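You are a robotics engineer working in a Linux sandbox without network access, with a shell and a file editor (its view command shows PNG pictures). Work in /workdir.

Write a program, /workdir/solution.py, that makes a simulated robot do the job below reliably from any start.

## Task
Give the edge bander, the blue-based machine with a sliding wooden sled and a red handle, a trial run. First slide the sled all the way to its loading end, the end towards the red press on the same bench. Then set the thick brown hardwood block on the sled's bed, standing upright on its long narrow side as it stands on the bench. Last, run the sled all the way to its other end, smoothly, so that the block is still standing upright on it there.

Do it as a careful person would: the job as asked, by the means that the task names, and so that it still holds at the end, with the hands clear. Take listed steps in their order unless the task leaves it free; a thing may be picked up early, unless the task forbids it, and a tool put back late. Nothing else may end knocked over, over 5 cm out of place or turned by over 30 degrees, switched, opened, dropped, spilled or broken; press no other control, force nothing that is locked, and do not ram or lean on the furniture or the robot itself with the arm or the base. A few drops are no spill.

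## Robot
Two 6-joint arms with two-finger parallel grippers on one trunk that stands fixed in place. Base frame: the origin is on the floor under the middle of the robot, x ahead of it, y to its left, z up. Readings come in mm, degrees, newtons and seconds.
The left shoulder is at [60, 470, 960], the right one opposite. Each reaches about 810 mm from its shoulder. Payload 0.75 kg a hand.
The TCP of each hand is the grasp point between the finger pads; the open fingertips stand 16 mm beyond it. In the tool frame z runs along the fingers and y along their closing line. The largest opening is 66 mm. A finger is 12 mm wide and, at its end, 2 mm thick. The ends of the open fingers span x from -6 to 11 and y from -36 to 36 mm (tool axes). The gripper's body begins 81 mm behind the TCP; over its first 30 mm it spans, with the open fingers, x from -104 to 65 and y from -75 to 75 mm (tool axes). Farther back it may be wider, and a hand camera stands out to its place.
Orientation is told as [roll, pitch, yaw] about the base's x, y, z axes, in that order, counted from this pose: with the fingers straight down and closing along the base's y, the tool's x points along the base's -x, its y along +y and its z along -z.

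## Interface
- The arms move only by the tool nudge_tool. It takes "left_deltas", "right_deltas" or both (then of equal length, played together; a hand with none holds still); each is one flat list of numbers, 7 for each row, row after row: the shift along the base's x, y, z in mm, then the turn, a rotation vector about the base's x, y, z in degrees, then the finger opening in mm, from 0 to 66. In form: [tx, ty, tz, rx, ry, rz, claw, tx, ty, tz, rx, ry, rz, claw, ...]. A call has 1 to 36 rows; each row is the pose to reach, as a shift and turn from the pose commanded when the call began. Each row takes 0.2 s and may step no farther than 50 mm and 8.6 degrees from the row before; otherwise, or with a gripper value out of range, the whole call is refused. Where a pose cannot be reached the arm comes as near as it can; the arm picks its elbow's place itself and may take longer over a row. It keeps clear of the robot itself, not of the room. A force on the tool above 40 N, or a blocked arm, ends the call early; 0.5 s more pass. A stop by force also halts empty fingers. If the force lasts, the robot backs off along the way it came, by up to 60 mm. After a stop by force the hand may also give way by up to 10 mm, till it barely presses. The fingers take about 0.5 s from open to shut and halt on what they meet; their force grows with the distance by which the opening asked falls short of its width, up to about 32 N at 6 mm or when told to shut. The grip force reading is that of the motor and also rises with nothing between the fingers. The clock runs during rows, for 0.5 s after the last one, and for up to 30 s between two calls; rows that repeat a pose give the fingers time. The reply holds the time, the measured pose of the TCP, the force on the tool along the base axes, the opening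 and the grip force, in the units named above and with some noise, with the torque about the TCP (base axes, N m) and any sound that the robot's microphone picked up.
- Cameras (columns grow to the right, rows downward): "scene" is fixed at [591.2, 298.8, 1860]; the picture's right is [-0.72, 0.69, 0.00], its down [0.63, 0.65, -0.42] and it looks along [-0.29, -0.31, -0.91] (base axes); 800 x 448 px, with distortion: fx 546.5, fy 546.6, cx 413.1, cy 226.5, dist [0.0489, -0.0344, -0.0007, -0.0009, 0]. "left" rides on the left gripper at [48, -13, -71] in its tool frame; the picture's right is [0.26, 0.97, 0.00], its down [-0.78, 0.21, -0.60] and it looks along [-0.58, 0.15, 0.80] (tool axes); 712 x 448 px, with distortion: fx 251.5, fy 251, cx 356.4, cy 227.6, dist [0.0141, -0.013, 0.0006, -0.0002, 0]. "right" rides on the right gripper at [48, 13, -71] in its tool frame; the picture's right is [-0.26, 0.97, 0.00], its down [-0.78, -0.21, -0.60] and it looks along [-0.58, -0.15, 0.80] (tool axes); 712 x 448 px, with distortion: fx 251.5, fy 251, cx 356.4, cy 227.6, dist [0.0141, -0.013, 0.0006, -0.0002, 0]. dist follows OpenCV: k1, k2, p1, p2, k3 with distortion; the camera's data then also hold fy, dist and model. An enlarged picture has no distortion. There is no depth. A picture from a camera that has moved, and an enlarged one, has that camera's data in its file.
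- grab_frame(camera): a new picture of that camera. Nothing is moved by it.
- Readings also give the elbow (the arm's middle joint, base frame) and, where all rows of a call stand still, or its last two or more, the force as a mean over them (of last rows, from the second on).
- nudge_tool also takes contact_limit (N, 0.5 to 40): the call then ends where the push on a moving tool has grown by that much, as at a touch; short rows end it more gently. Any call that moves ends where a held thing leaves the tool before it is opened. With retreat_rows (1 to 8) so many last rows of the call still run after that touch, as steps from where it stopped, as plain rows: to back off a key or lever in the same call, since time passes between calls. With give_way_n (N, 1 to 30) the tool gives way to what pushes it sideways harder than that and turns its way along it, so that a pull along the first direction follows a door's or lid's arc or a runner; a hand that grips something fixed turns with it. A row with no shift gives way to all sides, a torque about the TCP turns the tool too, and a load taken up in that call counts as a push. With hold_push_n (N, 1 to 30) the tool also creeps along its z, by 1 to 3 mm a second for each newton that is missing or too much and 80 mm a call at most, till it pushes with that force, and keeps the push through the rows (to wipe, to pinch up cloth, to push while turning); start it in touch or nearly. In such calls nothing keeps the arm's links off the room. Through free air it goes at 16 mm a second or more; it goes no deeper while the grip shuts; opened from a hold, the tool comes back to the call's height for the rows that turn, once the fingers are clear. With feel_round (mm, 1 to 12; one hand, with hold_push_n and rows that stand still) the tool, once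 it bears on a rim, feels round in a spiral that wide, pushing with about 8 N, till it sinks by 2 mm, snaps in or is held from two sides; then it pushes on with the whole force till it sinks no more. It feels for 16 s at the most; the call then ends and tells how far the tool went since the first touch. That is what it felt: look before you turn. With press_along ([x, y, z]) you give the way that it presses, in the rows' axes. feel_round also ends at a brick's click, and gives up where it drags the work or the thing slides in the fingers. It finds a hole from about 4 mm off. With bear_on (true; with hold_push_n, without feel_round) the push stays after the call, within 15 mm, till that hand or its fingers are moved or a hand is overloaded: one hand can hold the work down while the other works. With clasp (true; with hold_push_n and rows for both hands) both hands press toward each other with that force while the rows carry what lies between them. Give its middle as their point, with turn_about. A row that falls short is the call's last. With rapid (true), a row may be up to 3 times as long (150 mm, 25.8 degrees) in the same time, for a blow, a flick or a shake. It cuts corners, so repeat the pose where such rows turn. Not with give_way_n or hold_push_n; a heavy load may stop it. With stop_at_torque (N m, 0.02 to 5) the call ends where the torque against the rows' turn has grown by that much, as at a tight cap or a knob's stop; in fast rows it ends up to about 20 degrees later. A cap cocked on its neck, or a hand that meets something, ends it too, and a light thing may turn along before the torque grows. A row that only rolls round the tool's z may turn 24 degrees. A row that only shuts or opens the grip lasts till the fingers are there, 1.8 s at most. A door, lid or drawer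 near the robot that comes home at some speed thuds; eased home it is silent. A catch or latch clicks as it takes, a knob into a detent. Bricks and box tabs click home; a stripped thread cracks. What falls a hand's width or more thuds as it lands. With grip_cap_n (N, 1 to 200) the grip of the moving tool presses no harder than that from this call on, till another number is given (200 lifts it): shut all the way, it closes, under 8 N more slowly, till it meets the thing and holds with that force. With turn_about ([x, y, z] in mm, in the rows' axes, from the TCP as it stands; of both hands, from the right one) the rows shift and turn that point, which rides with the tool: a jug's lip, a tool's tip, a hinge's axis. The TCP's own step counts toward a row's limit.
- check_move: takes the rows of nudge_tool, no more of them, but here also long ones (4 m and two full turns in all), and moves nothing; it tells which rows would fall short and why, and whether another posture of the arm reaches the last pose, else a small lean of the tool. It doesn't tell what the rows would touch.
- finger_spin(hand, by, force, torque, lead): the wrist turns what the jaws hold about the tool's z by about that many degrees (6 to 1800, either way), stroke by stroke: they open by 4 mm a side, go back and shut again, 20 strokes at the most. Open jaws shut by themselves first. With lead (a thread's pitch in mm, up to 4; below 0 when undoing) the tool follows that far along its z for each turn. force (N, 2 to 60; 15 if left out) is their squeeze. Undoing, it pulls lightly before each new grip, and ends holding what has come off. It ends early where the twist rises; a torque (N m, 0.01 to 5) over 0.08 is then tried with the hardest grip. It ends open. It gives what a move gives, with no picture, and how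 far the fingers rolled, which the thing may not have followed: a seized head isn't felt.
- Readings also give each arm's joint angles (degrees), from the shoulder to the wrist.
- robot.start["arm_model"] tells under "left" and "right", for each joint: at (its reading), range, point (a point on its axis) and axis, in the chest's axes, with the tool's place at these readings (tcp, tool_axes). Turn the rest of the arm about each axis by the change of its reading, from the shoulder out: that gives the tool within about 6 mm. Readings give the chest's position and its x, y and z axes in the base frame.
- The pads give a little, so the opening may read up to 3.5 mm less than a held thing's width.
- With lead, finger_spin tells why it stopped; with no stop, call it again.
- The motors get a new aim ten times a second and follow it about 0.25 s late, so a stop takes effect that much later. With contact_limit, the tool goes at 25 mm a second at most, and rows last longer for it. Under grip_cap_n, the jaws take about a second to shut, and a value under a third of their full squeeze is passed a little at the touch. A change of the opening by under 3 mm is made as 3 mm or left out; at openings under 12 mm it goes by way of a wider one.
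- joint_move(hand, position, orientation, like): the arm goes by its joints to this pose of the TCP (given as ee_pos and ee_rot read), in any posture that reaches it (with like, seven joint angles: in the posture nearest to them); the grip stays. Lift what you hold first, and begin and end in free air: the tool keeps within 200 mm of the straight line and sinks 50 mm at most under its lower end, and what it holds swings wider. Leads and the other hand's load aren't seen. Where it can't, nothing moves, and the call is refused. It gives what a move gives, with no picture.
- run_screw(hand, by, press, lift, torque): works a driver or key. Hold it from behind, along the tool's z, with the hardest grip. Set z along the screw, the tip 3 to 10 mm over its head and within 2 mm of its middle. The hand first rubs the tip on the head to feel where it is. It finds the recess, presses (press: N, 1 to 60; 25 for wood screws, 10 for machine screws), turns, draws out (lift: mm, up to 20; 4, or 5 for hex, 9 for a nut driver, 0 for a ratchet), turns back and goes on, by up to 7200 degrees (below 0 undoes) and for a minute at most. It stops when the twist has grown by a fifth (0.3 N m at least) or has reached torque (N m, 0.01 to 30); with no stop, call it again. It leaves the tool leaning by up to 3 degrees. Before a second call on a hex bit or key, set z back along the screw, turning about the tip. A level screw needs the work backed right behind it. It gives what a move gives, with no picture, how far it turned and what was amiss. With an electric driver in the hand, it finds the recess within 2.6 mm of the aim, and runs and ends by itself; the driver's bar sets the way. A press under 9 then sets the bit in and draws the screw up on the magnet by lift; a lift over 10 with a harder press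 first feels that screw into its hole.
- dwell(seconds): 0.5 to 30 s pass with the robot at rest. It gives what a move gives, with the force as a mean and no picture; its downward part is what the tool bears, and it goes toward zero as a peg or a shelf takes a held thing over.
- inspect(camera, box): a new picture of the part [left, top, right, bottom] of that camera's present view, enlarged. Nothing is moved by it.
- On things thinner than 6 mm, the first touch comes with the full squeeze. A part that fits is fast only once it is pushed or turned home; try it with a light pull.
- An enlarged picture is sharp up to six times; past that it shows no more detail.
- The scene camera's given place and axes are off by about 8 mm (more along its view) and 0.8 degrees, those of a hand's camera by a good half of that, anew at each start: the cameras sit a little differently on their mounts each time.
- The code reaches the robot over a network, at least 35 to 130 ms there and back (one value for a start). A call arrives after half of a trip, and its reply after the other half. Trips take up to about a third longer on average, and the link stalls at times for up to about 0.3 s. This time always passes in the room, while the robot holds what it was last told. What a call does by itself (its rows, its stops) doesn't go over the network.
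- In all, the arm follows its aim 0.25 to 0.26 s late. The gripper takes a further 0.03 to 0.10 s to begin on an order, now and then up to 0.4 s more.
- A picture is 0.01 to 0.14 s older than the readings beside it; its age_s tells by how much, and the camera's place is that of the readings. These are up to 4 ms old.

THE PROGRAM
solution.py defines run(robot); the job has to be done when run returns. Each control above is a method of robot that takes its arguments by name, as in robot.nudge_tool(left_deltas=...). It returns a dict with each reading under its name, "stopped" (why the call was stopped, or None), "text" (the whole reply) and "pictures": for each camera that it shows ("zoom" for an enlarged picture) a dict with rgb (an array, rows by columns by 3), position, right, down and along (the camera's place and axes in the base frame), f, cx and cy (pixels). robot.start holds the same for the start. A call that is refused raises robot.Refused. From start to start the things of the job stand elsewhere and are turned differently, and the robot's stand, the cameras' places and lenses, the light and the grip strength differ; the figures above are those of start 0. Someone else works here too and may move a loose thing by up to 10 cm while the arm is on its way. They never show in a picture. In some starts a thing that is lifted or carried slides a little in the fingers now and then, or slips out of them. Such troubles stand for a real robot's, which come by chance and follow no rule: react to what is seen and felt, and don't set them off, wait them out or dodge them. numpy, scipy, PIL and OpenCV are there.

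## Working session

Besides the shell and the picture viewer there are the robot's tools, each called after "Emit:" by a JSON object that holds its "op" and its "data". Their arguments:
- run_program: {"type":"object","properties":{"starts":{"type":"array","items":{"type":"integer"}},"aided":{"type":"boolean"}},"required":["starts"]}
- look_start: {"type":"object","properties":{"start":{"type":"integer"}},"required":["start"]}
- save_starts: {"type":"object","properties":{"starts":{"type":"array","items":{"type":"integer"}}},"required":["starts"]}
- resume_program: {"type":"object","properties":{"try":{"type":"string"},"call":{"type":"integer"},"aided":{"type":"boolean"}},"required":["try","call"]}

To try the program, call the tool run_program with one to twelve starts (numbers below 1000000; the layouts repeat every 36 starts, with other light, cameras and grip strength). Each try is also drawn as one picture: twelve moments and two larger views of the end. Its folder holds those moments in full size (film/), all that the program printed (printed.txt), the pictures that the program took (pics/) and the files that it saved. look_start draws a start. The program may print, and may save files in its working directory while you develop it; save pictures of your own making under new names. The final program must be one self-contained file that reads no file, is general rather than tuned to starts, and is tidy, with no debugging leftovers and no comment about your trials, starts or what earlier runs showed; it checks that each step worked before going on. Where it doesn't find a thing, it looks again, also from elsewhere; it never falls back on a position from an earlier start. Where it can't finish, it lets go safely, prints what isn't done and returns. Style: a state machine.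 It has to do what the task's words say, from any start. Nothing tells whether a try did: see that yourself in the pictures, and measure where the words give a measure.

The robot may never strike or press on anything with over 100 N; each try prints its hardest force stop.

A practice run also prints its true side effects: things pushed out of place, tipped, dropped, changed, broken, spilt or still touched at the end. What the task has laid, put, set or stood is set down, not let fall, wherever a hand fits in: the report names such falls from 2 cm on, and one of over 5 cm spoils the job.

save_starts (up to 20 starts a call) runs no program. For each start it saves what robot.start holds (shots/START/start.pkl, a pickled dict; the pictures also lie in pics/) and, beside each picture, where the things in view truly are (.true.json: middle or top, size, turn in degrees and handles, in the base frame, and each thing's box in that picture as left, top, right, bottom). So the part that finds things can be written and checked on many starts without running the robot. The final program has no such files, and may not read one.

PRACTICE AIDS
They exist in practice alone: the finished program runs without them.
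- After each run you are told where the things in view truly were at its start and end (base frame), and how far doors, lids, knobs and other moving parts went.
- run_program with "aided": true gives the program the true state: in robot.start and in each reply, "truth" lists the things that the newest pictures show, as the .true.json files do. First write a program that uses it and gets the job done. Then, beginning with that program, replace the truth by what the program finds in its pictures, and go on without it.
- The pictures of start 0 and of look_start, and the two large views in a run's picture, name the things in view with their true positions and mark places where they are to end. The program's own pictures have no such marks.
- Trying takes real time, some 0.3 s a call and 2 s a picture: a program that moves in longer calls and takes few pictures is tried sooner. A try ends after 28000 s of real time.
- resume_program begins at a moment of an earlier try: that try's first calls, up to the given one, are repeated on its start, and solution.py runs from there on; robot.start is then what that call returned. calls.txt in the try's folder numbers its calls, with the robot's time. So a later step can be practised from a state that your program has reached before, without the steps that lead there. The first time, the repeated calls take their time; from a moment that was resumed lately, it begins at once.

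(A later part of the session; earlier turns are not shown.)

Emit:
{"op": "run_program", "data": {"starts": [231,232,233,234,236,237,238,239,240,243,244,245], "aided": true}}

```text
start 231: the program ran to its end; ended at 167 s after 79 calls; force stops 0; side effects: none; picture: runs/014_start231/film.png
truly, at the start (base frame, mm): bander sled middle [446.0, -177.0, 909.0], slid to 120.0 (shut 0.0, open 280.0); hardwood block middle [425.0, 283.0, 892.0], turned -115.0 degrees; bander sled bed top [474.0, -183.0, 910.0], turned -90.0 degrees; glue roller middle [550.0, -212.0, 936.0], turned to -0.0 degrees (shut 0.0, open 360.0); glue roller arm middle [572.0, -212.0, 967.0], slid to -0.0 (shut 0.0, open 30.0); bander heater switch middle [572.0, -368.0, 955.0], turned to -24.0 degrees (shut -24.0, open 24.0); glue heat dial middle [572.0, -445.0, 950.0], turned to -0.0 degrees (shut 0.0, open 120.0)
truly, at the end (base frame, mm): bander sled middle [446.0, -337.0, 909.0], slid to 280.0 (shut 0.0, open 280.0); hardwood block middle [443.0, -326.0, 953.0], turned 90.0 degrees; bander sled bed top [474.0, -343.0, 910.0], turned -90.0 degrees; press heater switch middle [422.0, 455.0, 915.0], turned to -24.0 degrees (shut -24.0, open 24.0); glue heat dial middle [572.0, -445.0, 950.0], turned to -0.0 degrees (shut 0.0, open 120.0); bander heater switch middle [572.0, -368.0, 955.0], turned to -24.0 degrees (shut -24.0, open 24.0); teak moulding piece middle [334.0, -670.0, 864.0], turned -90.0 degrees; glue brush middle [304.0, 670.0, 858.0], turned -90.0 degrees; glue roller middle [550.0, -212.0, 936.0], turned to -0.0 degrees (shut 0.0, open 360.0); glue roller arm middle [572.0, -212.0, 967.0], slid to -0.0 (shut 0.0, open 30.0)
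truly, parts that move: bander sled slides from 0 (shut) to 280 (open) mm: 120 at the start, -0 to 280 on the way, 280 at the end; glue roller turns from 0 (shut) to 360 (open) degrees: -0 at the start, -0 to -0 on the way, -0 at the end; glue roller arm slides from 0 (shut) to 30 (open) mm: -0 at the start, -0 to -0 on the way, -0 at the end; bander heater switch turns from -24 (shut) to 24 (open) degrees: -24 at the start, -24 to -24 on the way, -24 at the end; glue heat dial turns from 0 (shut) to 120 (open) degrees: -0 at the start, -0 to -0 on the way, -0 at the end; press heater switch turns from -24 (shut) to 24 (open) degrees: -24 at the start, -24 to -24 on the way, -24 at the end; press platen slides from 0 (shut) to 60 (open) mm: 0 at the start, 0 to 0 on the way, 0 at the end; press wheel turns from 0 (shut) to 1080 (open) degrees: 0 at the start, 0 to 0 on the way, 0 at the end
   plan a=244 lean 50 tgt [106.   10.   36.5] gate [106.   10.   96.5] g[15.  16.5]
Done.

start 232: the program ran to its end; ended at 166 s after 79 calls; force stops 0; side effects: none; picture: runs/014_start232/film.png
truly, at the start (base frame, mm): bander sled middle [496.0, -77.0, 909.0], slid to 120.0 (shut 0.0, open 280.0); hardwood block middle [353.0, 387.0, 892.0], turned -104.0 degrees; bander sled bed top [524.0, -83.0, 910.0], turned -90.0 degrees; glue roller middle [600.0, -112.0, 936.0], turned to -0.0 degrees (shut 0.0, open 360.0); glue roller arm middle [622.0, -112.0, 967.0], slid to -0.0 (shut 0.0, open 30.0); plywood core middle [492.0, 380.0, 859.0], turned -90.0 degrees; bander heater switch middle [622.0, -268.0, 955.0], turned to -24.0 degrees (shut -24.0, open 24.0)
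truly, at the end (base frame, mm): bander sled middle [496.0, -237.0, 909.0], slid to 280.0 (shut 0.0, open 280.0); hardwood block middle [498.0, -235.0, 953.0], turned -89.0 degrees; bander sled bed top [524.0, -243.0, 910.0], turned -90.0 degrees; teak moulding piece middle [384.0, -570.0, 864.0], turned -90.0 degrees; press heater switch middle [472.0, 555.0, 915.0], turned to -24.0 degrees (shut -24.0, open 24.0); plywood core middle [492.0, 380.0, 859.0], turned -90.0 degrees; glue heat dial middle [622.0, -345.0, 950.0], turned to -0.0 degrees (shut 0.0, open 120.0); bander heater switch middle [622.0, -268.0, 955.0], turned to -24.0 degrees (shut -24.0, open 24.0)
truly, parts that move: bander sled slides from 0 (shut) to 280 (open) mm: 120 at the start, -0 to 280 on the way, 280 at the end; glue roller turns from 0 (shut) to 360 (open) degrees: -0 at the start, -0 to -0 on the way, -0 at the end; glue roller arm slides from 0 (shut) to 30 (open) mm: -0 at the start, -0 to -0 on the way, -0 at the end; bander heater switch turns from -24 (shut) to 24 (open) degrees: -24 at the start, -24 to -24 on the way, -24 at the end; glue heat dial turns from 0 (shut) to 120 (open) degrees: -0 at the start, -0 to -0 on the way, -0 at the end; press heater switch turns from -24 (shut) to 24 (open) degrees: -24 at the start, -24 to -24 on the way, -24 at the end; press platen slides from 0 (shut) to 60 (open) mm: 0 at the start, 0 to 0 on the way, 0 at the end; press wheel turns from 0 (shut) to 1080 (open) degrees: 0 at the start, 0 to 0 on the way, 0 at the end
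   plan a=76 lean 40 tgt [106.   10.   36.5] gate [ 20.  290.   96.5] g[15.  16.5]
   !! t=152 None | ["right hand out of reach, approached as far as the arm can: row 1 (row 1: the arm can't ta
Done.

start 233: the program ran to its end; ended at 174 s after 78 calls; force stops 0; side effects: none; picture: runs/014_start233/film.png
truly, at the start (base frame, mm): bander sled middle [496.0, -77.0, 909.0], slid to 120.0 (shut 0.0, open 280.0); hardwood block middle [412.0, 398.0, 892.0], turned 86.0 degrees; bander sled bed top [524.0, -83.0, 910.0], turned -90.0 degrees; teak moulding piece middle [384.0, -570.0, 864.0], turned -90.0 degrees; disc sander stop button middle [494.0, -1072.0, 926.0], slid to -0.0 (shut 0.0, open 4.0); glue roller middle [600.0, -112.0, 936.0], turned to -0.0 degrees (shut 0.0, open 360.0); glue roller arm middle [622.0, -112.0, 967.0], slid to -0.0 (shut 0.0, open 30.0); plywood core middle [637.0, 380.0, 859.0], turned -90.0 degrees
truly, at the end (base frame, mm): bander sled middle [496.0, -237.0, 909.0], slid to 280.0 (shut 0.0, open 280.0); hardwood block middle [495.0, -227.0, 953.0], turned -91.0 degrees; bander sled bed top [524.0, -243.0, 910.0], turned -90.0 degrees; teak moulding piece middle [384.0, -570.0, 864.0], turned -90.0 degrees; glue heat dial middle [622.0, -345.0, 950.0], turned to -0.0 degrees (shut 0.0, open 120.0); bander heater switch middle [622.0, -268.0, 955.0], turned to -24.0 degrees (shut -24.0, open 24.0)
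truly, parts that move: bander sled slides from 0 (shut) to 280 (open) mm: 120 at the start, -0 to 280 on the way, 280 at the end; disc sander stop button slides from 0 (shut) to 4 (open) mm: -0 at the start, -0 to -0 on the way, -0 at the end; glue roller turns from 0 (shut) to 360 (open) degrees: -0 at the start, -0 to -0 on the way, -0 at the end; glue roller arm slides from 0 (shut) to 30 (open) mm: -0 at the start, -0 to -0 on the way, -0 at the end; glue heat dial turns from 0 (shut) to 120 (open) degrees: -0 at the start, -0 to -0 on the way, -0 at the end; bander heater switch turns from -24 (shut) to 24 (open) degrees: -24 at the start, -24 to -24 on the way, -24 at the end; press heater switch turns from -24 (shut) to 24 (open) degrees: -24 at the start, -24 to -24 on the way, -24 at the end; press wheel turns from 0 (shut) to 1080 (open) degrees: 0 at the start, 0 to 0 on the way, 0 at the end
   plan a=266 lean 40 tgt [106.   10.   36.5] gate [106.   10.   96.5] g[15.  16.5]
Done.

start 234: the program ran to its end; ended at 171 s after 80 calls; force stops 0; side effects: none; picture: runs/014_start234/film.png
truly, at the start (base frame, mm): bander sled middle [496.0, -177.0, 909.0], slid to 120.0 (shut 0.0, open 280.0); hardwood block middle [436.0, 246.0, 892.0], turned -96.0 degrees; bander sled bed top [524.0, -183.0, 910.0], turned -90.0 degrees; glue roller middle [600.0, -212.0, 936.0], turned to -0.0 degrees (shut 0.0, open 360.0); glue roller arm middle [622.0, -212.0, 967.0], slid to -0.0 (shut 0.0, open 30.0); bander heater switch middle [622.0, -368.0, 955.0], turned to -24.0 degrees (shut -24.0, open 24.0); glue heat dial middle [622.0, -445.0, 950.0], turned to -0.0 degrees (shut 0.0, open 120.0); teak moulding piece middle [384.0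, -670.0, 864.0], turned -90.0 degrees
truly, at the end (base frame, mm): bander sled middle [496.0, -337.0, 909.0], slid to 280.0 (shut 0.0, open 280.0); hardwood block middle [495.0, -324.0, 953.0], turned 97.0 degrees; bander sled bed top [524.0, -343.0, 910.0], turned -90.0 degrees; teak moulding piece middle [384.0, -670.0, 864.0], turned -90.0 degrees; glue brush middle [354.0, 670.0, 858.0], turned -90.0 degrees; glue heat dial middle [622.0, -445.0, 950.0], turned to -0.0 degrees (shut 0.0, open 120.0); bander heater switch middle [622.0, -368.0, 955.0], turned to -24.0 degrees (shut -24.0, open 24.0); press platen middle [604.0, 670.0, 970.0], slid to 0.0 (shut 0.0, open 60.0); glue roller middle [600.0, -212.0, 936.0], turned to -0.0 degrees (shut 0.0, open 360.0); glue roller arm middle [622.0, -212.0, 967.0], slid to -0.0 (shut 0.0, open 30.0)
truly, parts that move: bander sled slides from 0 (shut) to 280 (open) mm: 120 at the start, -0 to 280 on the way, 280 at the end; glue roller turns from 0 (shut) to 360 (open) degrees: -0 at the start, -0 to -0 on the way, -0 at the end; glue roller arm slides from 0 (shut) to 30 (open) mm: -0 at the start, -0 to -0 on the way, -0 at the end; bander heater switch turns from -24 (shut) to 24 (open) degrees: -24 at the start, -24 to -24 on the way, -24 at the end; glue heat dial turns from 0 (shut) to 120 (open) degrees: -0 at the start, -0 to -0 on the way, -0 at the end; press heater switch turns from -24 (shut) to 24 (open) degrees: -24 at the start, -24 to -24 on the way, -24 at the end; press wheel turns from 0 (shut) to 1080 (open) degrees: 0 at the start, 0 to 0 on the way, 0 at the end; press platen slides from 0 (shut) to 60 (open) mm: 0 at the start, 0 to 0 on the way, 0 at the end
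   plan a=266 lean 45 tgt [106.   18.   36.5] gate [106.   18.   96.5] g[15.  16.5]
Done.

start 236: the program ran to its end; ended at 169 s after 79 calls; force stops 0; side effects: none; picture: runs/014_start236/film.png
truly, at the start (base frame, mm): bander sled middle [446.0, -177.0, 909.0], slid to 120.0 (shut 0.0, open 280.0); hardwood block middle [345.0, 304.0, 892.0], turned 126.0 degrees; bander sled bed top [474.0, -183.0, 910.0], turned -90.0 degrees; glue roller middle [550.0, -212.0, 936.0], turned to -0.0 degrees (shut 0.0, open 360.0); glue roller arm middle [572.0, -212.0, 967.0], slid to -0.0 (shut 0.0, open 30.0); bander heater switch middle [572.0, -368.0, 955.0], turned to -24.0 degrees (shut -24.0, open 24.0); glue heat dial middle [572.0, -445.0, 950.0], turned to -0.0 degrees (shut 0.0, open 120.0); plywood core middle [579.0, 280.0, 859.0], turned -90.0 degrees
truly, at the end (base frame, mm): bander sled middle [446.0, -337.0, 909.0], slid to 280.0 (shut 0.0, open 280.0); hardwood block middle [445.0, -333.0, 953.0], turned 90.0 degrees; bander sled bed top [474.0, -343.0, 910.0], turned -90.0 degrees; press heater switch middle [422.0, 455.0, 915.0], turned to -24.0 degrees (shut -24.0, open 24.0); glue heat dial middle [572.0, -445.0, 950.0], turned to -0.0 degrees (shut 0.0, open 120.0); bander heater switch middle [572.0, -368.0, 955.0], turned to -24.0 degrees (shut -24.0, open 24.0); teak moulding piece middle [334.0, -670.0, 864.0], turned -90.0 degrees; glue brush middle [304.0, 670.0, 858.0], turned -90.0 degrees; glue roller middle [550.0, -212.0, 936.0], turned to -0.0 degrees (shut 0.0, open 360.0); press platen middle [554.0, 670.0, 970.0], slid to 0.0 (shut 0.0, open 60.0); glue roller arm middle [572.0, -212.0,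 967.0], slid to -0.0 (shut 0.0, open 30.0); plywood core middle [579.0, 280.0, 859.0], turned -90.0 degrees
truly, parts that move: bander sled slides from 0 (shut) to 280 (open) mm: 120 at the start, -0 to 280 on the way, 280 at the end; glue roller turns from 0 (shut) to 360 (open) degrees: -0 at the start, -0 to -0 on the way, -0 at the end; glue roller arm slides from 0 (shut) to 30 (open) mm: -0 at the start, -0 to -0 on the way, -0 at the end; bander heater switch turns from -24 (shut) to 24 (open) degrees: -24 at the start, -24 to -24 on the way, -24 at the end; glue heat dial turns from 0 (shut) to 120 (open) degrees: -0 at the start, -0 to -0 on the way, -0 at the end; press heater switch turns from -24 (shut) to 24 (open) degrees: -24 at the start, -24 to -24 on the way, -24 at the end; press wheel turns from 0 (shut) to 1080 (open) degrees: 0 at the start, 0 to 0 on the way, 0 at the end; press platen slides from 0 (shut) to 60 (open) mm: 0 at the start, 0 to 0 on the way, 0 at the end
   plan a=126 lean 50 tgt [106.   10.   36.5] gate [106.   10.   96.5] g[15.  16.5]
   !! t=155 None | ["right hand out of reach, approached as far as the arm can: row 1 (row 1: the arm can't ta
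Done.

start 237: the program ran to its end; ended at 182 s after 92 calls; force stops 0; side effects: none; picture: runs/014_start237/film.png
truly, at the start (base frame, mm): bander sled middle [546.0, -127.0, 909.0], slid to 120.0 (shut 0.0, open 280.0); hardwood block middle [426.0, 357.0, 892.0], turned -59.0 degrees; bander sled bed top [574.0, -133.0, 910.0], turned -90.0 degrees; teak moulding piece middle [434.0, -620.0, 864.0], turned -90.0 degrees
truly, at the end (base frame, mm): bander sled middle [546.0, -287.0, 909.0], slid to 280.0 (shut 0.0, open 280.0); hardwood block middle [549.0, -273.0, 953.0], turned -81.0 degrees; bander sled bed top [574.0, -293.0, 910.0], turned -90.0 degrees; press heater switch middle [522.0, 505.0, 915.0], turned to -24.0 degrees (shut -24.0, open 24.0); teak moulding piece middle [434.0, -620.0, 864.0], turned -90.0 degrees; glue brush middle [404.0, 720.0, 858.0], turned -90.0 degrees; glue heat dial middle [672.0, -395.0, 950.0], turned to -0.0 degrees (shut 0.0, open 120.0)
truly, parts that move: bander sled slides from 0 (shut) to 280 (open) mm: 120 at the start, -0 to 280 on the way, 280 at the end; glue heat dial turns from 0 (shut) to 120 (open) degrees: -0 at the start, -0 to -0 on the way, -0 at the end; bander heater switch turns from -24 (shut) to 24 (open) degrees: -24 at the start, -24 to -24 on the way, -24 at the end; glue roller turns from 0 (shut) to 360 (open) degrees: -0 at the start, -0 to -0 on the way, -0 at the end; glue roller arm slides from 0 (shut) to 30 (open) mm: -0 at the start, -0 to -0 on the way, -0 at the end; press heater switch turns from -24 (shut) to 24 (open) degrees: -24 at the start, -24 to -24 on the way, -24 at the end; press platen slides from 0 (shut) to 60 (open) mm: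 0 at the start, 0 to 0 on the way, 0 at the end; press wheel turns from 0 (shut) to 1080 (open) degrees: 0 at the start, 0 to 0 on the way, 0 at the end
   plan a=121 lean 60 tgt [106.   18.   36.5] gate [ 60.  190.   96.5] g[15.  16.5]
Done.

start 238: the program ran to its end; ended at 168 s after 82 calls; force stops 0; side effects: none; picture: runs/014_start238/film.png
truly, at the start (base frame, mm): bander sled middle [496.0, -127.0, 909.0], slid to 120.0 (shut 0.0, open 280.0); hardwood block middle [396.0, 312.0, 892.0], turned 109.0 degrees; bander sled bed top [524.0, -133.0, 910.0], turned -90.0 degrees; glue roller middle [600.0, -162.0, 936.0], turned to -0.0 degrees (shut 0.0, open 360.0); glue roller arm middle [622.0, -162.0, 967.0], slid to -0.0 (shut 0.0, open 30.0); bander heater switch middle [622.0, -318.0, 955.0], turned to -24.0 degrees (shut -24.0, open 24.0); glue heat dial middle [622.0, -395.0, 950.0], turned to -0.0 degrees (shut 0.0, open 120.0)
truly, at the end (base frame, mm): bander sled middle [496.0, -287.0, 909.0], slid to 280.0 (shut 0.0, open 280.0); hardwood block middle [490.0, -283.0, 953.0], turned 89.0 degrees; press heater switch middle [472.0, 505.0, 915.0], turned to -24.0 degrees (shut -24.0, open 24.0); teak moulding piece middle [384.0, -620.0, 864.0], turned -90.0 degrees; glue heat dial middle [622.0, -395.0, 950.0], turned to -0.0 degrees (shut 0.0, open 120.0); bander heater switch middle [622.0, -318.0, 955.0], turned to -24.0 degrees (shut -24.0, open 24.0); plywood core middle [603.0, 330.0, 859.0], turned -90.0 degrees
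truly, parts that move: bander sled slides from 0 (shut) to 280 (open) mm: 120 at the start, -0 to 280 on the way, 280 at the end; glue roller turns from 0 (shut) to 360 (open) degrees: -0 at the start, -0 to -0 on the way, -0 at the end; glue roller arm slides from 0 (shut) to 30 (open) mm: -0 at the start, -0 to -0 on the way, -0 at the end; bander heater switch turns from -24 (shut) to 24 (open) degrees: -24 at the start, -24 to -24 on the way, -24 at the end; glue heat dial turns from 0 (shut) to 120 (open) degrees: -0 at the start, -0 to -0 on the way, -0 at the end; press heater switch turns from -24 (shut) to 24 (open) degrees: -24 at the start, -24 to -24 on the way, -24 at the end; press wheel turns from 0 (shut) to 1080 (open) degrees: 0 at the start, 0 to 0 on the way, 0 at the end; press platen slides from 0 (shut) to 60 (open) mm: 0 at the start, 0 to 0 on the way, 0 at the end
   plan a=109 lean 55 tgt [106.   10.   36.5] gate [106.   10.   96.5] g[15.  16.5]
Done.

start 239: the program ran to its end; ended at 177 s after 86 calls; force stops 1, the hardest at 40 N; side effects: none; picture: runs/014_start239/film.png
truly, at the start (base frame, mm): bander sled middle [546.0, -127.0, 909.0], slid to 120.0 (shut 0.0, open 280.0); hardwood block middle [526.0, 327.0, 892.0], turned 170.0 degrees; bander sled bed top [574.0, -133.0, 910.0], turned -90.0 degrees; teak moulding piece middle [434.0, -620.0, 864.0], turned -90.0 degrees
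truly, at the end (base frame, mm): bander sled middle [546.0, -287.0, 909.0], slid to 280.0 (shut 0.0, open 280.0); hardwood block middle [550.0, -273.0, 953.0], turned 100.0 degrees; bander sled bed top [574.0, -293.0, 910.0], turned -90.0 degrees; press heater switch middle [522.0, 505.0, 915.0], turned to -24.0 degrees (shut -24.0, open 24.0); teak moulding piece middle [434.0, -620.0, 864.0], turned -90.0 degrees; glue brush middle [404.0, 720.0, 858.0], turned -90.0 degrees; glue heat dial middle [672.0, -395.0, 950.0], turned to -0.0 degrees (shut 0.0, open 120.0)
truly, parts that move: bander sled slides from 0 (shut) to 280 (open) mm: 120 at the start, -0 to 280 on the way, 280 at the end; glue heat dial turns from 0 (shut) to 120 (open) degrees: -0 at the start, -0 to -0 on the way, -0 at the end; bander heater switch turns from -24 (shut) to 24 (open) degrees: -24 at the start, -24 to -24 on the way, -24 at the end; glue roller turns from 0 (shut) to 360 (open) degrees: -0 at the start, -0 to -0 on the way, -0 at the end; glue roller arm slides from 0 (shut) to 30 (open) mm: -0 at the start, -0 to -0 on the way, -0 at the end; press heater switch turns from -24 (shut) to 24 (open) degrees: -24 at the start, -24 to -24 on the way, -24 at the end; press platen slides from 0 (shut) to 60 (open) mm: 0 at the start, 0 to 0 on the way, 0 at the end; press wheel turns from 0 (shut) to 1080 (open) degrees: 0 at the start, 0 to 0 on the way, 0 at the end
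   !! t=37 stopped in row 4 (right hand): the force on the tool passed its limit at 40 N (the readings are fro
   plan a=170 lean 60 tgt [106.   18.   36.5] gate [106.   18.   96.5] g[15.  16.5]
   !! t=76 None | ["left hand out of reach, approached as far as the arm can: row 14 (row 14: the arm can't ta
   !! t=163 None | ["right hand out of reach, approached as far as the arm can: row 1 (row 1: the arm can't ta
Done.

start 240: the program ran to its end; ended at 162 s after 78 calls; force stops 0; side effects: none; picture: runs/014_start240/film.png
truly, at the start (base frame, mm): bander sled middle [496.0, -127.0, 909.0], slid to 120.0 (shut 0.0, open 280.0); hardwood block middle [515.0, 278.0, 892.0], turned 58.0 degrees; bander sled bed top [524.0, -133.0, 910.0], turned -90.0 degrees; glue roller middle [600.0, -162.0, 936.0], turned to -0.0 degrees (shut 0.0, open 360.0); glue roller arm middle [622.0, -162.0, 967.0], slid to -0.0 (shut 0.0, open 30.0); bander heater switch middle [622.0, -318.0, 955.0], turned to -24.0 degrees (shut -24.0, open 24.0); glue heat dial middle [622.0, -395.0, 950.0], turned to -0.0 degrees (shut 0.0, open 120.0)
truly, at the end (base frame, mm): bander sled middle [496.0, -287.0, 909.0], slid to 280.0 (shut 0.0, open 280.0); hardwood block middle [498.0, -273.0, 953.0], turned -85.0 degrees; bander sled bed top [524.0, -293.0, 910.0], turned -90.0 degrees; press heater switch middle [472.0, 505.0, 915.0], turned to -24.0 degrees (shut -24.0, open 24.0); teak moulding piece middle [384.0, -620.0, 864.0], turned -90.0 degrees; glue heat dial middle [622.0, -395.0, 950.0], turned to -0.0 degrees (shut 0.0, open 120.0); bander heater switch middle [622.0, -318.0, 955.0], turned to -24.0 degrees (shut -24.0, open 24.0); glue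 brush middle [354.0, 720.0, 858.0], turned -90.0 degrees
truly, parts that move: bander sled slides from 0 (shut) to 280 (open) mm: 120 at the start, -0 to 280 on the way, 280 at the end; glue roller turns from 0 (shut) to 360 (open) degrees: -0 at the start, -0 to -0 on the way, -0 at the end; glue roller arm slides from 0 (shut) to 30 (open) mm: -0 at the start, -0 to -0 on the way, -0 at the end; bander heater switch turns from -24 (shut) to 24 (open) degrees: -24 at the start, -24 to -24 on the way, -24 at the end; glue heat dial turns from 0 (shut) to 120 (open) degrees: -0 at the start, -0 to -0 on the way, -0 at the end; press heater switch turns from -24 (shut) to 24 (open) degrees: -24 at the start, -24 to -24 on the way, -24 at the end; press wheel turns from 0 (shut) to 1080 (open) degrees: 0 at the start, 0 to 0 on the way, 0 at the end; press platen slides from 0 (shut) to 60 (open) mm: 0 at the start, 0 to 0 on the way, 0 at the end
   plan a=238 lean 40 tgt [106.   18.   36.5] gate [106.   18.   96.5] g[15.  16.5]
Done.

start 243: the program ran to its end; ended at 252 s after 119 calls; force stops 0; side effects: none; picture: runs/014_start243/film.png
truly, at the start (base frame, mm): bander sled middle [546.0, -177.0, 909.0], slid to 120.0 (shut 0.0, open 280.0); hardwood block middle [484.0, 183.0, 892.0], turned 177.0 degrees; bander sled bed top [574.0, -183.0, 910.0], turned -90.0 degrees; glue roller middle [650.0, -212.0, 936.0], turned to -0.0 degrees (shut 0.0, open 360.0); glue roller arm middle [672.0, -212.0, 967.0], slid to -0.0 (shut 0.0, open 30.0); bander heater switch middle [672.0, -368.0, 955.0], turned to -24.0 degrees (shut -24.0, open 24.0); glue heat dial middle [672.0, -445.0, 950.0], turned to -0.0 degrees (shut 0.0,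 open 120.0)
truly, at the end (base frame, mm): bander sled middle [546.0, -337.0, 909.0], slid to 280.0 (shut 0.0, open 280.0); hardwood block middle [540.0, -322.0, 953.0], turned 97.0 degrees; bander sled bed top [574.0, -343.0, 910.0], turned -90.0 degrees; press heater switch middle [522.0, 455.0, 915.0], turned to -24.0 degrees (shut -24.0, open 24.0); teak moulding piece middle [434.0, -670.0, 864.0], turned -90.0 degrees; glue brush middle [404.0, 670.0, 858.0], turned -90.0 degrees; glue heat dial middle [672.0, -445.0, 950.0], turned to -0.0 degrees (shut 0.0, open 120.0); bander heater switch middle [672.0, -368.0, 955.0], turned to -24.0 degrees (shut -24.0, open 24.0)
truly, parts that move: bander sled slides from 0 (shut) to 280 (open) mm: 120 at the start, -0 to 280 on the way, 280 at the end; glue roller turns from 0 (shut) to 360 (open) degrees: -0 at the start, -0 to -0 on the way, -0 at the end; glue roller arm slides from 0 (shut) to 30 (open) mm: -0 at the start, -0 to -0 on the way, -0 at the end; bander heater switch turns from -24 (shut) to 24 (open) degrees: -24 at the start, -24 to -24 on the way, -24 at the end; glue heat dial turns from 0 (shut) to 120 (open) degrees: -0 at the start, -0 to -0 on the way, -0 at the end; press heater switch turns from -24 (shut) to 24 (open) degrees: -24 at the start, -24 to -24 on the way, -24 at the end; press wheel turns from 0 (shut) to 1080 (open) degrees: 0 at the start, 0 to 0 on the way, 0 at the end; press platen slides from 0 (shut) to 60 (open) mm: 0 at the start, 0 to 0 on the way, 0 at the end
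   plan a=176 lean 60 tgt [106.   18.   36.5] gate [106.   18.   96.5] g[15.  16.5]
   !! t=83 stopped in row 6 (left hand): the held thing left the tool; the commanded pose is now the measured 
   plan a=169 lean 60 tgt [106.   18.   36.5] gate [106.   18.   96.5] g[15.  16.5]
   !! t=128 stopped in row 10 (left hand): the held thing left the tool; the commanded pose is now the measure
   plan a=177 lean 60 tgt [106.   18.   36.5] gate [106.   18.   96.5] g[15.  16.5]
Done.

start 244: the program ran to its end; ended at 174 s after 88 calls; force stops 1, the hardest at 40 N; side effects: none; picture: runs/014_start244/film.png
truly, at the start (base frame, mm): bander sled middle [496.0, -77.0, 909.0], slid to 120.0 (shut 0.0, open 280.0); hardwood block middle [423.0, 299.0, 892.0], turned 151.0 degrees; bander sled bed top [524.0, -83.0, 910.0], turned -90.0 degrees; glue roller middle [600.0, -112.0, 936.0], turned to -0.0 degrees (shut 0.0, open 360.0); glue roller arm middle [622.0, -112.0, 967.0], slid to -0.0 (shut 0.0, open 30.0); bander heater switch middle [622.0, -268.0, 955.0], turned to -24.0 degrees (shut -24.0, open 24.0)
truly, at the end (base frame, mm): bander sled middle [496.0, -237.0, 909.0], slid to 280.0 (shut 0.0, open 280.0); hardwood block middle [502.0, -235.0, 953.0], turned 94.0 degrees; bander sled bed top [524.0, -243.0, 910.0], turned -90.0 degrees; press heater switch middle [472.0, 555.0, 915.0], turned to -24.0 degrees (shut -24.0, open 24.0); teak moulding piece middle [384.0, -570.0, 864.0], turned -90.0 degrees; glue heat dial middle [622.0, -345.0, 950.0], turned to -0.0 degrees (shut 0.0, open 120.0); bander heater switch middle [622.0, -268.0, 955.0], turned to -24.0 degrees (shut -24.0, open 24.0)
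truly, parts that move: bander sled slides from 0 (shut) to 280 (open) mm: 120 at the start, -0 to 280 on the way, 280 at the end; glue roller turns from 0 (shut) to 360 (open) degrees: -0 at the start, -0 to -0 on the way, -0 at the end; glue roller arm slides from 0 (shut) to 30 (open) mm: -0 at the start, -0 to -0 on the way, -0 at the end; bander heater switch turns from -24 (shut) to 24 (open) degrees: -24 at the start, -24 to -24 on the way, -24 at the end; glue heat dial turns from 0 (shut) to 120 (open) degrees: -0 at the start, -0 to -0 on the way, -0 at the end; press heater switch turns from -24 (shut) to 24 (open) degrees: -24 at the start, -24 to -24 on the way, -24 at the end; press platen slides from 0 (shut) to 60 (open) mm: 0 at the start, 0 to 0 on the way, 0 at the end; press wheel turns from 0 (shut) to 1080 (open) degrees: 0 at the start, 0 to 0 on the way, 0 at the end
   !! t=31 stopped in row 4 (right hand): the force on the tool passed its limit at 40 N (the readings are fro
   plan a=151 lean 45 tgt [106.   10.   36.5] gate [106.   10.   96.5] g[15.  16.5]
   !! t=160 None | ["right hand out of reach, approached as far as the arm can: row 1 (row 1: the arm can't ta
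Done.

start 245: the program ran to its end; ended at 175 s after 82 calls; force stops 0; side effects: none; picture: runs/014_start245/film.png
truly, at the start (base frame, mm): bander sled middle [496.0, -127.0, 909.0], slid to 120.0 (shut 0.0, open 280.0); hardwood block middle [363.0, 397.0, 892.0], turned 26.0 degrees; bander sled bed top [524.0, -133.0, 910.0], turned -90.0 degrees; glue roller middle [600.0, -162.0, 936.0], turned to -0.0 degrees (shut 0.0, open 360.0); glue roller arm middle [622.0, -162.0, 967.0], slid to -0.0 (shut 0.0, open 30.0); bander heater switch middle [622.0, -318.0, 955.0], turned to -24.0 degrees (shut -24.0, open 24.0); glue heat dial middle [622.0, -395.0, 950.0], turned to -0.0 degrees (shut 0.0, open 120.0)
truly, at the end (base frame, mm): bander sled middle [496.0, -287.0, 909.0], slid to 280.0 (shut 0.0, open 280.0); hardwood block middle [492.0, -286.0, 953.0], turned -90.0 degrees; bander sled bed top [524.0, -293.0, 910.0], turned -90.0 degrees; teak moulding piece middle [384.0, -620.0, 864.0], turned -90.0 degrees; glue heat dial middle [622.0, -395.0, 950.0], turned to -0.0 degrees (shut 0.0, open 120.0); bander heater switch middle [622.0, -318.0, 955.0], turned to -24.0 degrees (shut -24.0, open 24.0)
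truly, parts that move: bander sled slides from 0 (shut) to 280 (open) mm: 120 at the start, -0 to 280 on the way, 280 at the end; glue roller turns from 0 (shut) to 360 (open) degrees: -0 at the start, -0 to -0 on the way, -0 at the end; glue roller arm slides from 0 (shut) to 30 (open) mm: -0 at the start, -0 to -0 on the way, -0 at the end; bander heater switch turns from -24 (shut) to 24 (open) degrees: -24 at the start, -24 to -24 on the way, -24 at the end; glue heat dial turns from 0 (shut) to 120 (open) degrees: -0 at the start, -0 to -0 on the way, -0 at the end; press heater switch turns from -24 (shut) to 24 (open) degrees: -24 at the start, -24 to -24 on the way, -24 at the end; press platen slides from 0 (shut) to 60 (open) mm: 0 at the start, 0 to 0 on the way, 0 at the end; press wheel turns from 0 (shut) to 1080 (open) degrees: 0 at the start, 0 to 0 on the way, 0 at the end
   plan a=207 lean 55 tgt [106.   10.   36.5] gate [106.   10.   96.5] g[15.  16.5]
Done.
```

```bash
cd /workdir && python3 dev/carry.py runs/014* | cut -c1-900; grep -B3 -A6 "out of reach" runs/014_start232/log.txt runs/014_start239/log.txt -h | cut -c1-330
```

```text
014_start231  |CHBE <T-60 t0 q.73 q.73 q.73 <T-60 t0 q.49 q.49 q.49 |FIND B(425,283,892|-115|0) q.86 q.86 q.52 |APPR d2q91 |ALIG d3q89 |GRIP |LIFT(h52,t3,dz5)(h64,t3,dz5) U0.02(h134,t3,dz5) U0.03 |CARR(h126,t2,dz8)(h128,t3,dz2) |LINE <T68 t3 S64 q76> |SET_ <T68 t3 S64 q76>......... <T2 t4 S-3 q85> |RELE |CHBE <T0 t0 q.93 q.93 q.93 |CHRE <T0 t0 q.95 q.95 q.95 

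014_start232  |CHBE <T-60 t0 q.72 q.68 q.52 <T-60 t0 q.49 q.49 q.28 |FIND B(353,387,892|-104|0) q.93 q.93 q.51 |APPR d9q97 |ALIG d10q94 d1q95 |GRIP |LIFT(h60,t2,dz-2) U0.01(h134,t2,dz-2) U0.01 |CARR(h120,t3,dz2) |LINE <T60 t3 S53 q71> |SET_ <T60 t3 S54 q71>......... <T2 t3 S-4 q84> |RELE |CHBE <T0 t0 q.92 q.92 q.92 |CHRE <T0 t0 q.91 q.91 q.91 

014_start233  |CHBE <T-60 t0 q.71 q.71 q.71 <T-60 t0 q.50 q.50 q.31 |FIND B(412,398,892|86|0) q.72 q.72 q.15 |APPR d5q95 |ALIG d4q95 |GRIP |LIFT(h56,t2,dz3)(h64,t2,dz4) U0.07(h134,t2,dz5) U0.11 |CARR(h126,t2,dz6)(h128,t1,dz3) |LINE <T68 t1 S66 q75> |SET_ <T68 t1 S66 q75>......... <T2 t2 S-0 q85> |RELE |CHBE <T0 t0 q.88 q.88 q.88 |CHRE <T0 t0 q.95 q.95 q.95 

014_start234  |CHBE <T-60 t0 q.76 q.76 q.76 <T-60 t0 q.50 q.50 q.48 |FIND B(436,246,892|-96|0) q.63 q.98 q.51 |APPR d1q97 |ALIG d10q96 d1q94 |GRIP |LIFT(h64,t1,dz9) U0.00(h134,t1,dz9) U0.00 |CARR(h122,t3,dz6)(h122,t4,dz-6) |LINE <T62 t4 S58 q75>. |SET_ <T60 t4 S58 q75>.... <T0 t1 S-3 q71> |RELE |CHBE <T0 t0 q.94 q.94 q.94 |CHRE <T0 t0 q.96 q.96 q.96 

014_start236  |CHBE <T-60 t0 q.51 q.51 q.51 <T-60 t0 q.51 q.50 q.49 |FIND B(345,304,892|126|0) q.95 q.95 q.96 |APPR d0q98 |ALIG d6q99 |GRIP |LIFT(h60,t2,dz8) U0.03(h138,t2,dz10) U0.07 |CARR(h128,t2,dz9) |LINE <T68 t2 S65 q78>. |SET_ <T68 t1 S65 q78>......... <T0 t1 S-2 q81> |RELE |CHBE <T0 t0 q.86 q.86 q.86 |CHRE <T0 t0 q.93 q.93 q.93 

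014_start237  |CHBE <T-60 t0 q.68 q.68 q.68 <T-60 t0 q.53 q.53 q.53 |FIND B(426,357,892|-59|0) q.99 q.99 q.99 |APPR d4q98 |ALIG d21q94 d3q97 |GRIP |LIFT(h60,t2,dz16) U0.04(h134,t2,dz17) U0.03 |CARR(h134,t1,dz17) |LINE <T74 t1 S71 q85>. |SET_ <T54 t2 S51 q78>.... <T24 t1 S22 q76>..... <T14 t1 S10 q84>....... <T0 t1 S-3 q87> |RELE |CHBE <T0 t0 q.86 q.86 q.86 |CHRE <T0 t0 q.91 q.91 q.91 

014_start238  |CHBE <T-60 t0 q.54 q.54 q.54 <T-60 t0 q.48 q.48 q.26 |FIND B(396,312,892|109|0) q.97 q.97 q.72 |APPR d9q92 |ALIG d11q00 d1q94 |GRIP |LIFT(h56,t3,dz3) U0.01(h130,t3,dz1) U0.00 |CARR(h122,t3,dz-1) |LINE <T62 t3 S63 q77>. |SET_ <T62 t3 S62 q77>........... <T0 t0 S0 q84> |RELE |CHBE <T0 t0 q.91 q.91 q.92 |CHRE <T0 t0 q.93 q.93 q.93 

014_start239  |CHBE <T-60 t0 q.57 q.57 q.57 <T-60 t0 q.43 q.43 q.43 |FIND B(526,327,892|170|0) q.97 q.97 q.97 |APPR d6q00 |ALIG !! d12q91 d6q94 |GRIP |LIFT(h54,t2,dz5)(h68,t2,dz6) U0.05(h146,t3,dz14) U0.06 |CARR(h146,t5,dz16) |LINE <T86 t5 S82 q78>. |SET_ <T84 t5 S81 q80>......... <T2 t6 S-2 q84> |RELE |CHBE <T0 t0 q.89 q.89 q.89 |CHRE <T0 t0 q.94 q.94 q.94 

014_start240  |CHBE <T-60 t0 q.70 q.70 q.70 <T-60 t0 q.27 q.45 q.40 |FIND B(515,278,892|58|0) q1 q1 q.27 |APPR d6q98 |ALIG d4q95 |GRIP |LIFT(h44,t3,dz6)(h64,t3,dz7) U0.03(h138,t3,dz7) U0.05 |CARR(h128,t1,dz7)(h140,t2,dz3) |LINE <T80 t2 S78 q76> |SET_ <T80 t2 S78 q73>.......... <T2 t2 S0 q86> |RELE |CHBE <T0 t0 q.95 q.95 q.95 |CHRE <T0 t0 q.91 q.91 q.91 

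014_start243  |CHBE <T-60 t0 q.73 q.55 q.55 <T-60 t0 q.38 q.38 q.38 |FIND B(484,183,892|177|0) q.99 q1 q.99 |APPR d7q00 |ALIG d13q93 d2q85 |GRIP |LIFT(h48,t2,dz8) !!SLIP(h-0,t0,dz-64) |RELE |CHBE <T-60 t0 q.48 q.51 q.51 <T-60 t0 q.39 q.43 q.39 |FIND B(481,192,892|169|0) q.97 q.97 q.97 |APPR d9q00 |ALIG d11q93 d1q91 |GRIP |LIFT !!SLIP(h-0,t0,dz-53) |RELE |CHBE <T-60 t0 q.53 q.53 q.56 <T-60 t0 q.40 q.38 q.40 |FIND B(477,192,892|177|0) q.99 q.99 q.99 |APPR d8q00 |ALIG d12q89 d1q94 |GRIP |LIFT(h50,t2,dz8)(h66,t2,dz8) U0.02(h136,t2,dz8) U0.01 |CARR(h128,t1,dz-3) |LINE <T68 t1 S67 q73> |SET_ <T68 t1 S67 q75>..... <T2 t1 S2 q87> |RELE |CHBE <T0 t0 q.82 q.82 q.82 |CHRE <T0 t0 q.91 q.91 q.91 

014_start244  |CHBE <T-60 t0 q.49 q.68 q.41 <T-60 t0 q.31 q.31 q.54 |FIND B(423,299,892|151|0) q.99 q.99 q.95 |APPR d5q99 |ALIG d16q94 d5q96 |GRIP |LIFT(h56,t1,dz4)(h68,t1,dz5) U0.06(h138,t2,dz6) U0.07 |CARR(h146,t7,dz21) |LINE <T86 t7 S84 q78>. |SET_ <T84 t7 S82 q77>.............. <T2 t4 S-2 q81> |RELE |CHBE <T0 t0 q.93 q.93 q.93 |CHRE <T0 t0 q.91 q.91 q.91 

014_start245  |CHBE <T-60 t0 q.73 q.73 q.73 <T-60 t0 q.55 q.54 q.55 |FIND B(363,397,892|26|0) q.95 q.95 q.23 |APPR d11q97 |ALIG d18q92 d1q94 |GRIP |LIFT(h54,t3,dz1) U0.00(h118,t5,dz-8) U0.02 |CARR(h110,t6,dz-4) |LINE <T50 t6 S45 q77>. |SET_ <T50 t6 S45 q76>........... <T2 t4 S-2 q83> |RELE |CHBE <T0 t0 q.88 q.88 q.88 |CHRE <T0 t0 q.94 q.94 q.94 

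   t=148.5 R n=4 p=[ 394.  -261.7  917.1] lag=[-2.2  8.1  4.2] r=[-0.1  1.1  3.1] F=[13.1 20.8  1.8] w=11.5 g=33.0 q=[ 38   3 117 -16  44 -45]
   t=149.9 R n=4 p=[ 393.9 -261.8  917.1] lag=[-2.3 11.   4.2] r=[0.1 1.1 3.4] F=[14.9 22.9  0.8] w=11.5 g=32.9 q=[ 38   3 118 -16  44 -45]
== RELEASE_HANDLE t=149.9
   !! t=152 None | ["right hand out of reach, approached as far as the arm can: row 1 (row 1: the arm can't take that pose from this posture; short by 0.0 mm and 4.0 degrees)"]
   t=151.7 R n=4 p=[ 394.  -261.6  917.1] lag=[-2.2 11.2  4.2] r=[-0.3  1.   4.6] F=[-2.2 -2.4 -1.7] w=42.2 g=0.1 q=[ 38   3 118 -16  43 -46]
   t=154.5 R n=11 p=[ 352.9 -275.9 1014. ] lag=[-1.3 -2.8 -6. ] r=[-1.2  1.9  4.4] F=[ 2.2 -0.1 -8.7] w=42.2 g=0.0 q=[ 40 -11 113 -14  63 -49]
   pic 21right TRUE block [498.0, -235.0, 953.0] yaw -89.0 tilt 0 sled [392.0, -240.0, 916.0] s=280.0
   fit sled [see_sled] q=0.97 sh=0.72 p=[ 393.  -241.   915.9] yaw=0.1 tilt=0.0 d=[ 0.5 -0.2  2.5] eye=[ 2.6  0.9 -3.3]
== CHECK_RESULT t=154.5
   t=157.9 R n=12 p=[ 381.8 -319.6 1083.2] lag=[-0.2 -1.  -2.4] r=[-0.8 -1.3  4.2] F=[8.3 3.1 0.8] w=65.9 g=0.0 q=[ 14 -19 112  22  60 -45]
--
   pic 11left TRUE block [526.0, 327.0, 892.0] yaw 170.0 tilt 0 sled [442.0, -10.0, 916.0] s=0.0
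   fit block [see_block] q=1.00 sh=1.00 p=[528.5 323.1 889.2] yaw=165.9 tilt=0.0 d=[ 3.  -4.8  0.5] eye=[-3.4 -2.4 -0. ]
== ALIGN_FINGERS t=71.7
   !! t=76 None | ["left hand out of reach, approached as far as the arm can: row 14 (row 14: the arm can't take that pose from this posture; short by 4.0 mm and 3.0 degrees)"]
   t=75.9 L n=16 p=[ 461.8  340.4 1000.2] lag=[0.7 3.5 6.3] r=[ 0.2  4.8 -0.6] F=[13.4 -4.2 -0.3] w=66.0 g=0.0 q=[ 20 -11 132 -56   6  58]
   pic 12left TRUE block [526.0, 327.0, 892.0] yaw 170.0 tilt 0 sled [442.0, -10.0, 916.0] s=0.0
   fit block [see_block] q=0.91 sh=0.63 p=[534.6 332.7 885.7] yaw=168.9 tilt=0.0 d=[ 6.1  9.6 -3. ] eye=[-3.4 -0.3 -0. ]
   t=78.4 L n=6 p=[459.9 345.2 998.5] lag=[-0.3  1.5  8.5] r=[-0.1  4.8 -1.2] F=[11.2 -2.8  0.9] w=66.0 g=0.0 q=[ 22 -11 135 -99  11 102]
   pic 13left TRUE block [526.0, 327.0, 892.0] yaw 170.0 tilt 0 sled [442.0, -10.0, 916.0] s=0.0
   fit block [see_block] q=0.94 sh=0.66 p=[537.4 331.8 891.2] yaw=169.3 tilt=0.0 d=[ 2.8 -0.9  5.5] eye=[-4.   1.5  0. ]
--
   t=159.9 R n=4 p=[ 443.9 -310.1  916.7] lag=[ 1.  12.5  9.6] r=[ 1.  -0.9  2.3] F=[15.4 16.6  5.1] w=11.0 g=33.0 q=[ 26   6 113 -12  43 -59]
   t=161.3 R n=4 p=[ 443.8 -310.2  916.6] lag=[ 0.9 15.4  9.5] r=[ 1.3 -0.9  2.4] F=[14.7 18.7  4. ] w=11.0 g=32.4 q=[ 26   6 114 -11  42 -60]
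== RELEASE_HANDLE t=161.3
   !! t=163 None | ["right hand out of reach, approached as far as the arm can: row 1 (row 1: the arm can't take that pose from this posture; short by 0.0 mm and 3.0 degrees)"]
   t=163.2 R n=4 p=[ 443.7 -309.6  916.6] lag=[ 0.8 16.   9.5] r=[ 1.2 -0.8  3. ] F=[-3.7 -1.9 -2. ] w=42.0 g=0.0 q=[ 26   6 113 -11  42 -61]
   t=166.0 R n=11 p=[ 406.6 -324.6 1012.6] lag=[ 1.4 -0.6 -3.1] r=[0.5 0.5 2.6] F=[ 0.7  0.4 -9.9] w=42.0 g=0.0 q=[ 27  -7 109  -9  61 -63]
   pic 22right TRUE block [550.0, -273.0, 953.0] yaw 100.0 tilt 0 sled [442.0, -290.0, 916.0] s=280.0
   fit sled [see_sled] q=0.97 sh=0.70 p=[ 442.7 -291.6  915.2] yaw=0.3 tilt=0.0 d=[-1.4 -1.5 -0.2] eye=[ 2.8  0.6 -1.5]
== CHECK_RESULT t=166.0
   t=169.7 R n=13 p=[ 430.3 -372.7 1084.6] lag=[ 3.4  2.6 -1.8] r=[-0.7 -1.4  1. ] F=[ 0.5  0.4 -9.5] w=66.0 g=0.0 q=[  3 -12 106  26  63 -54]
```

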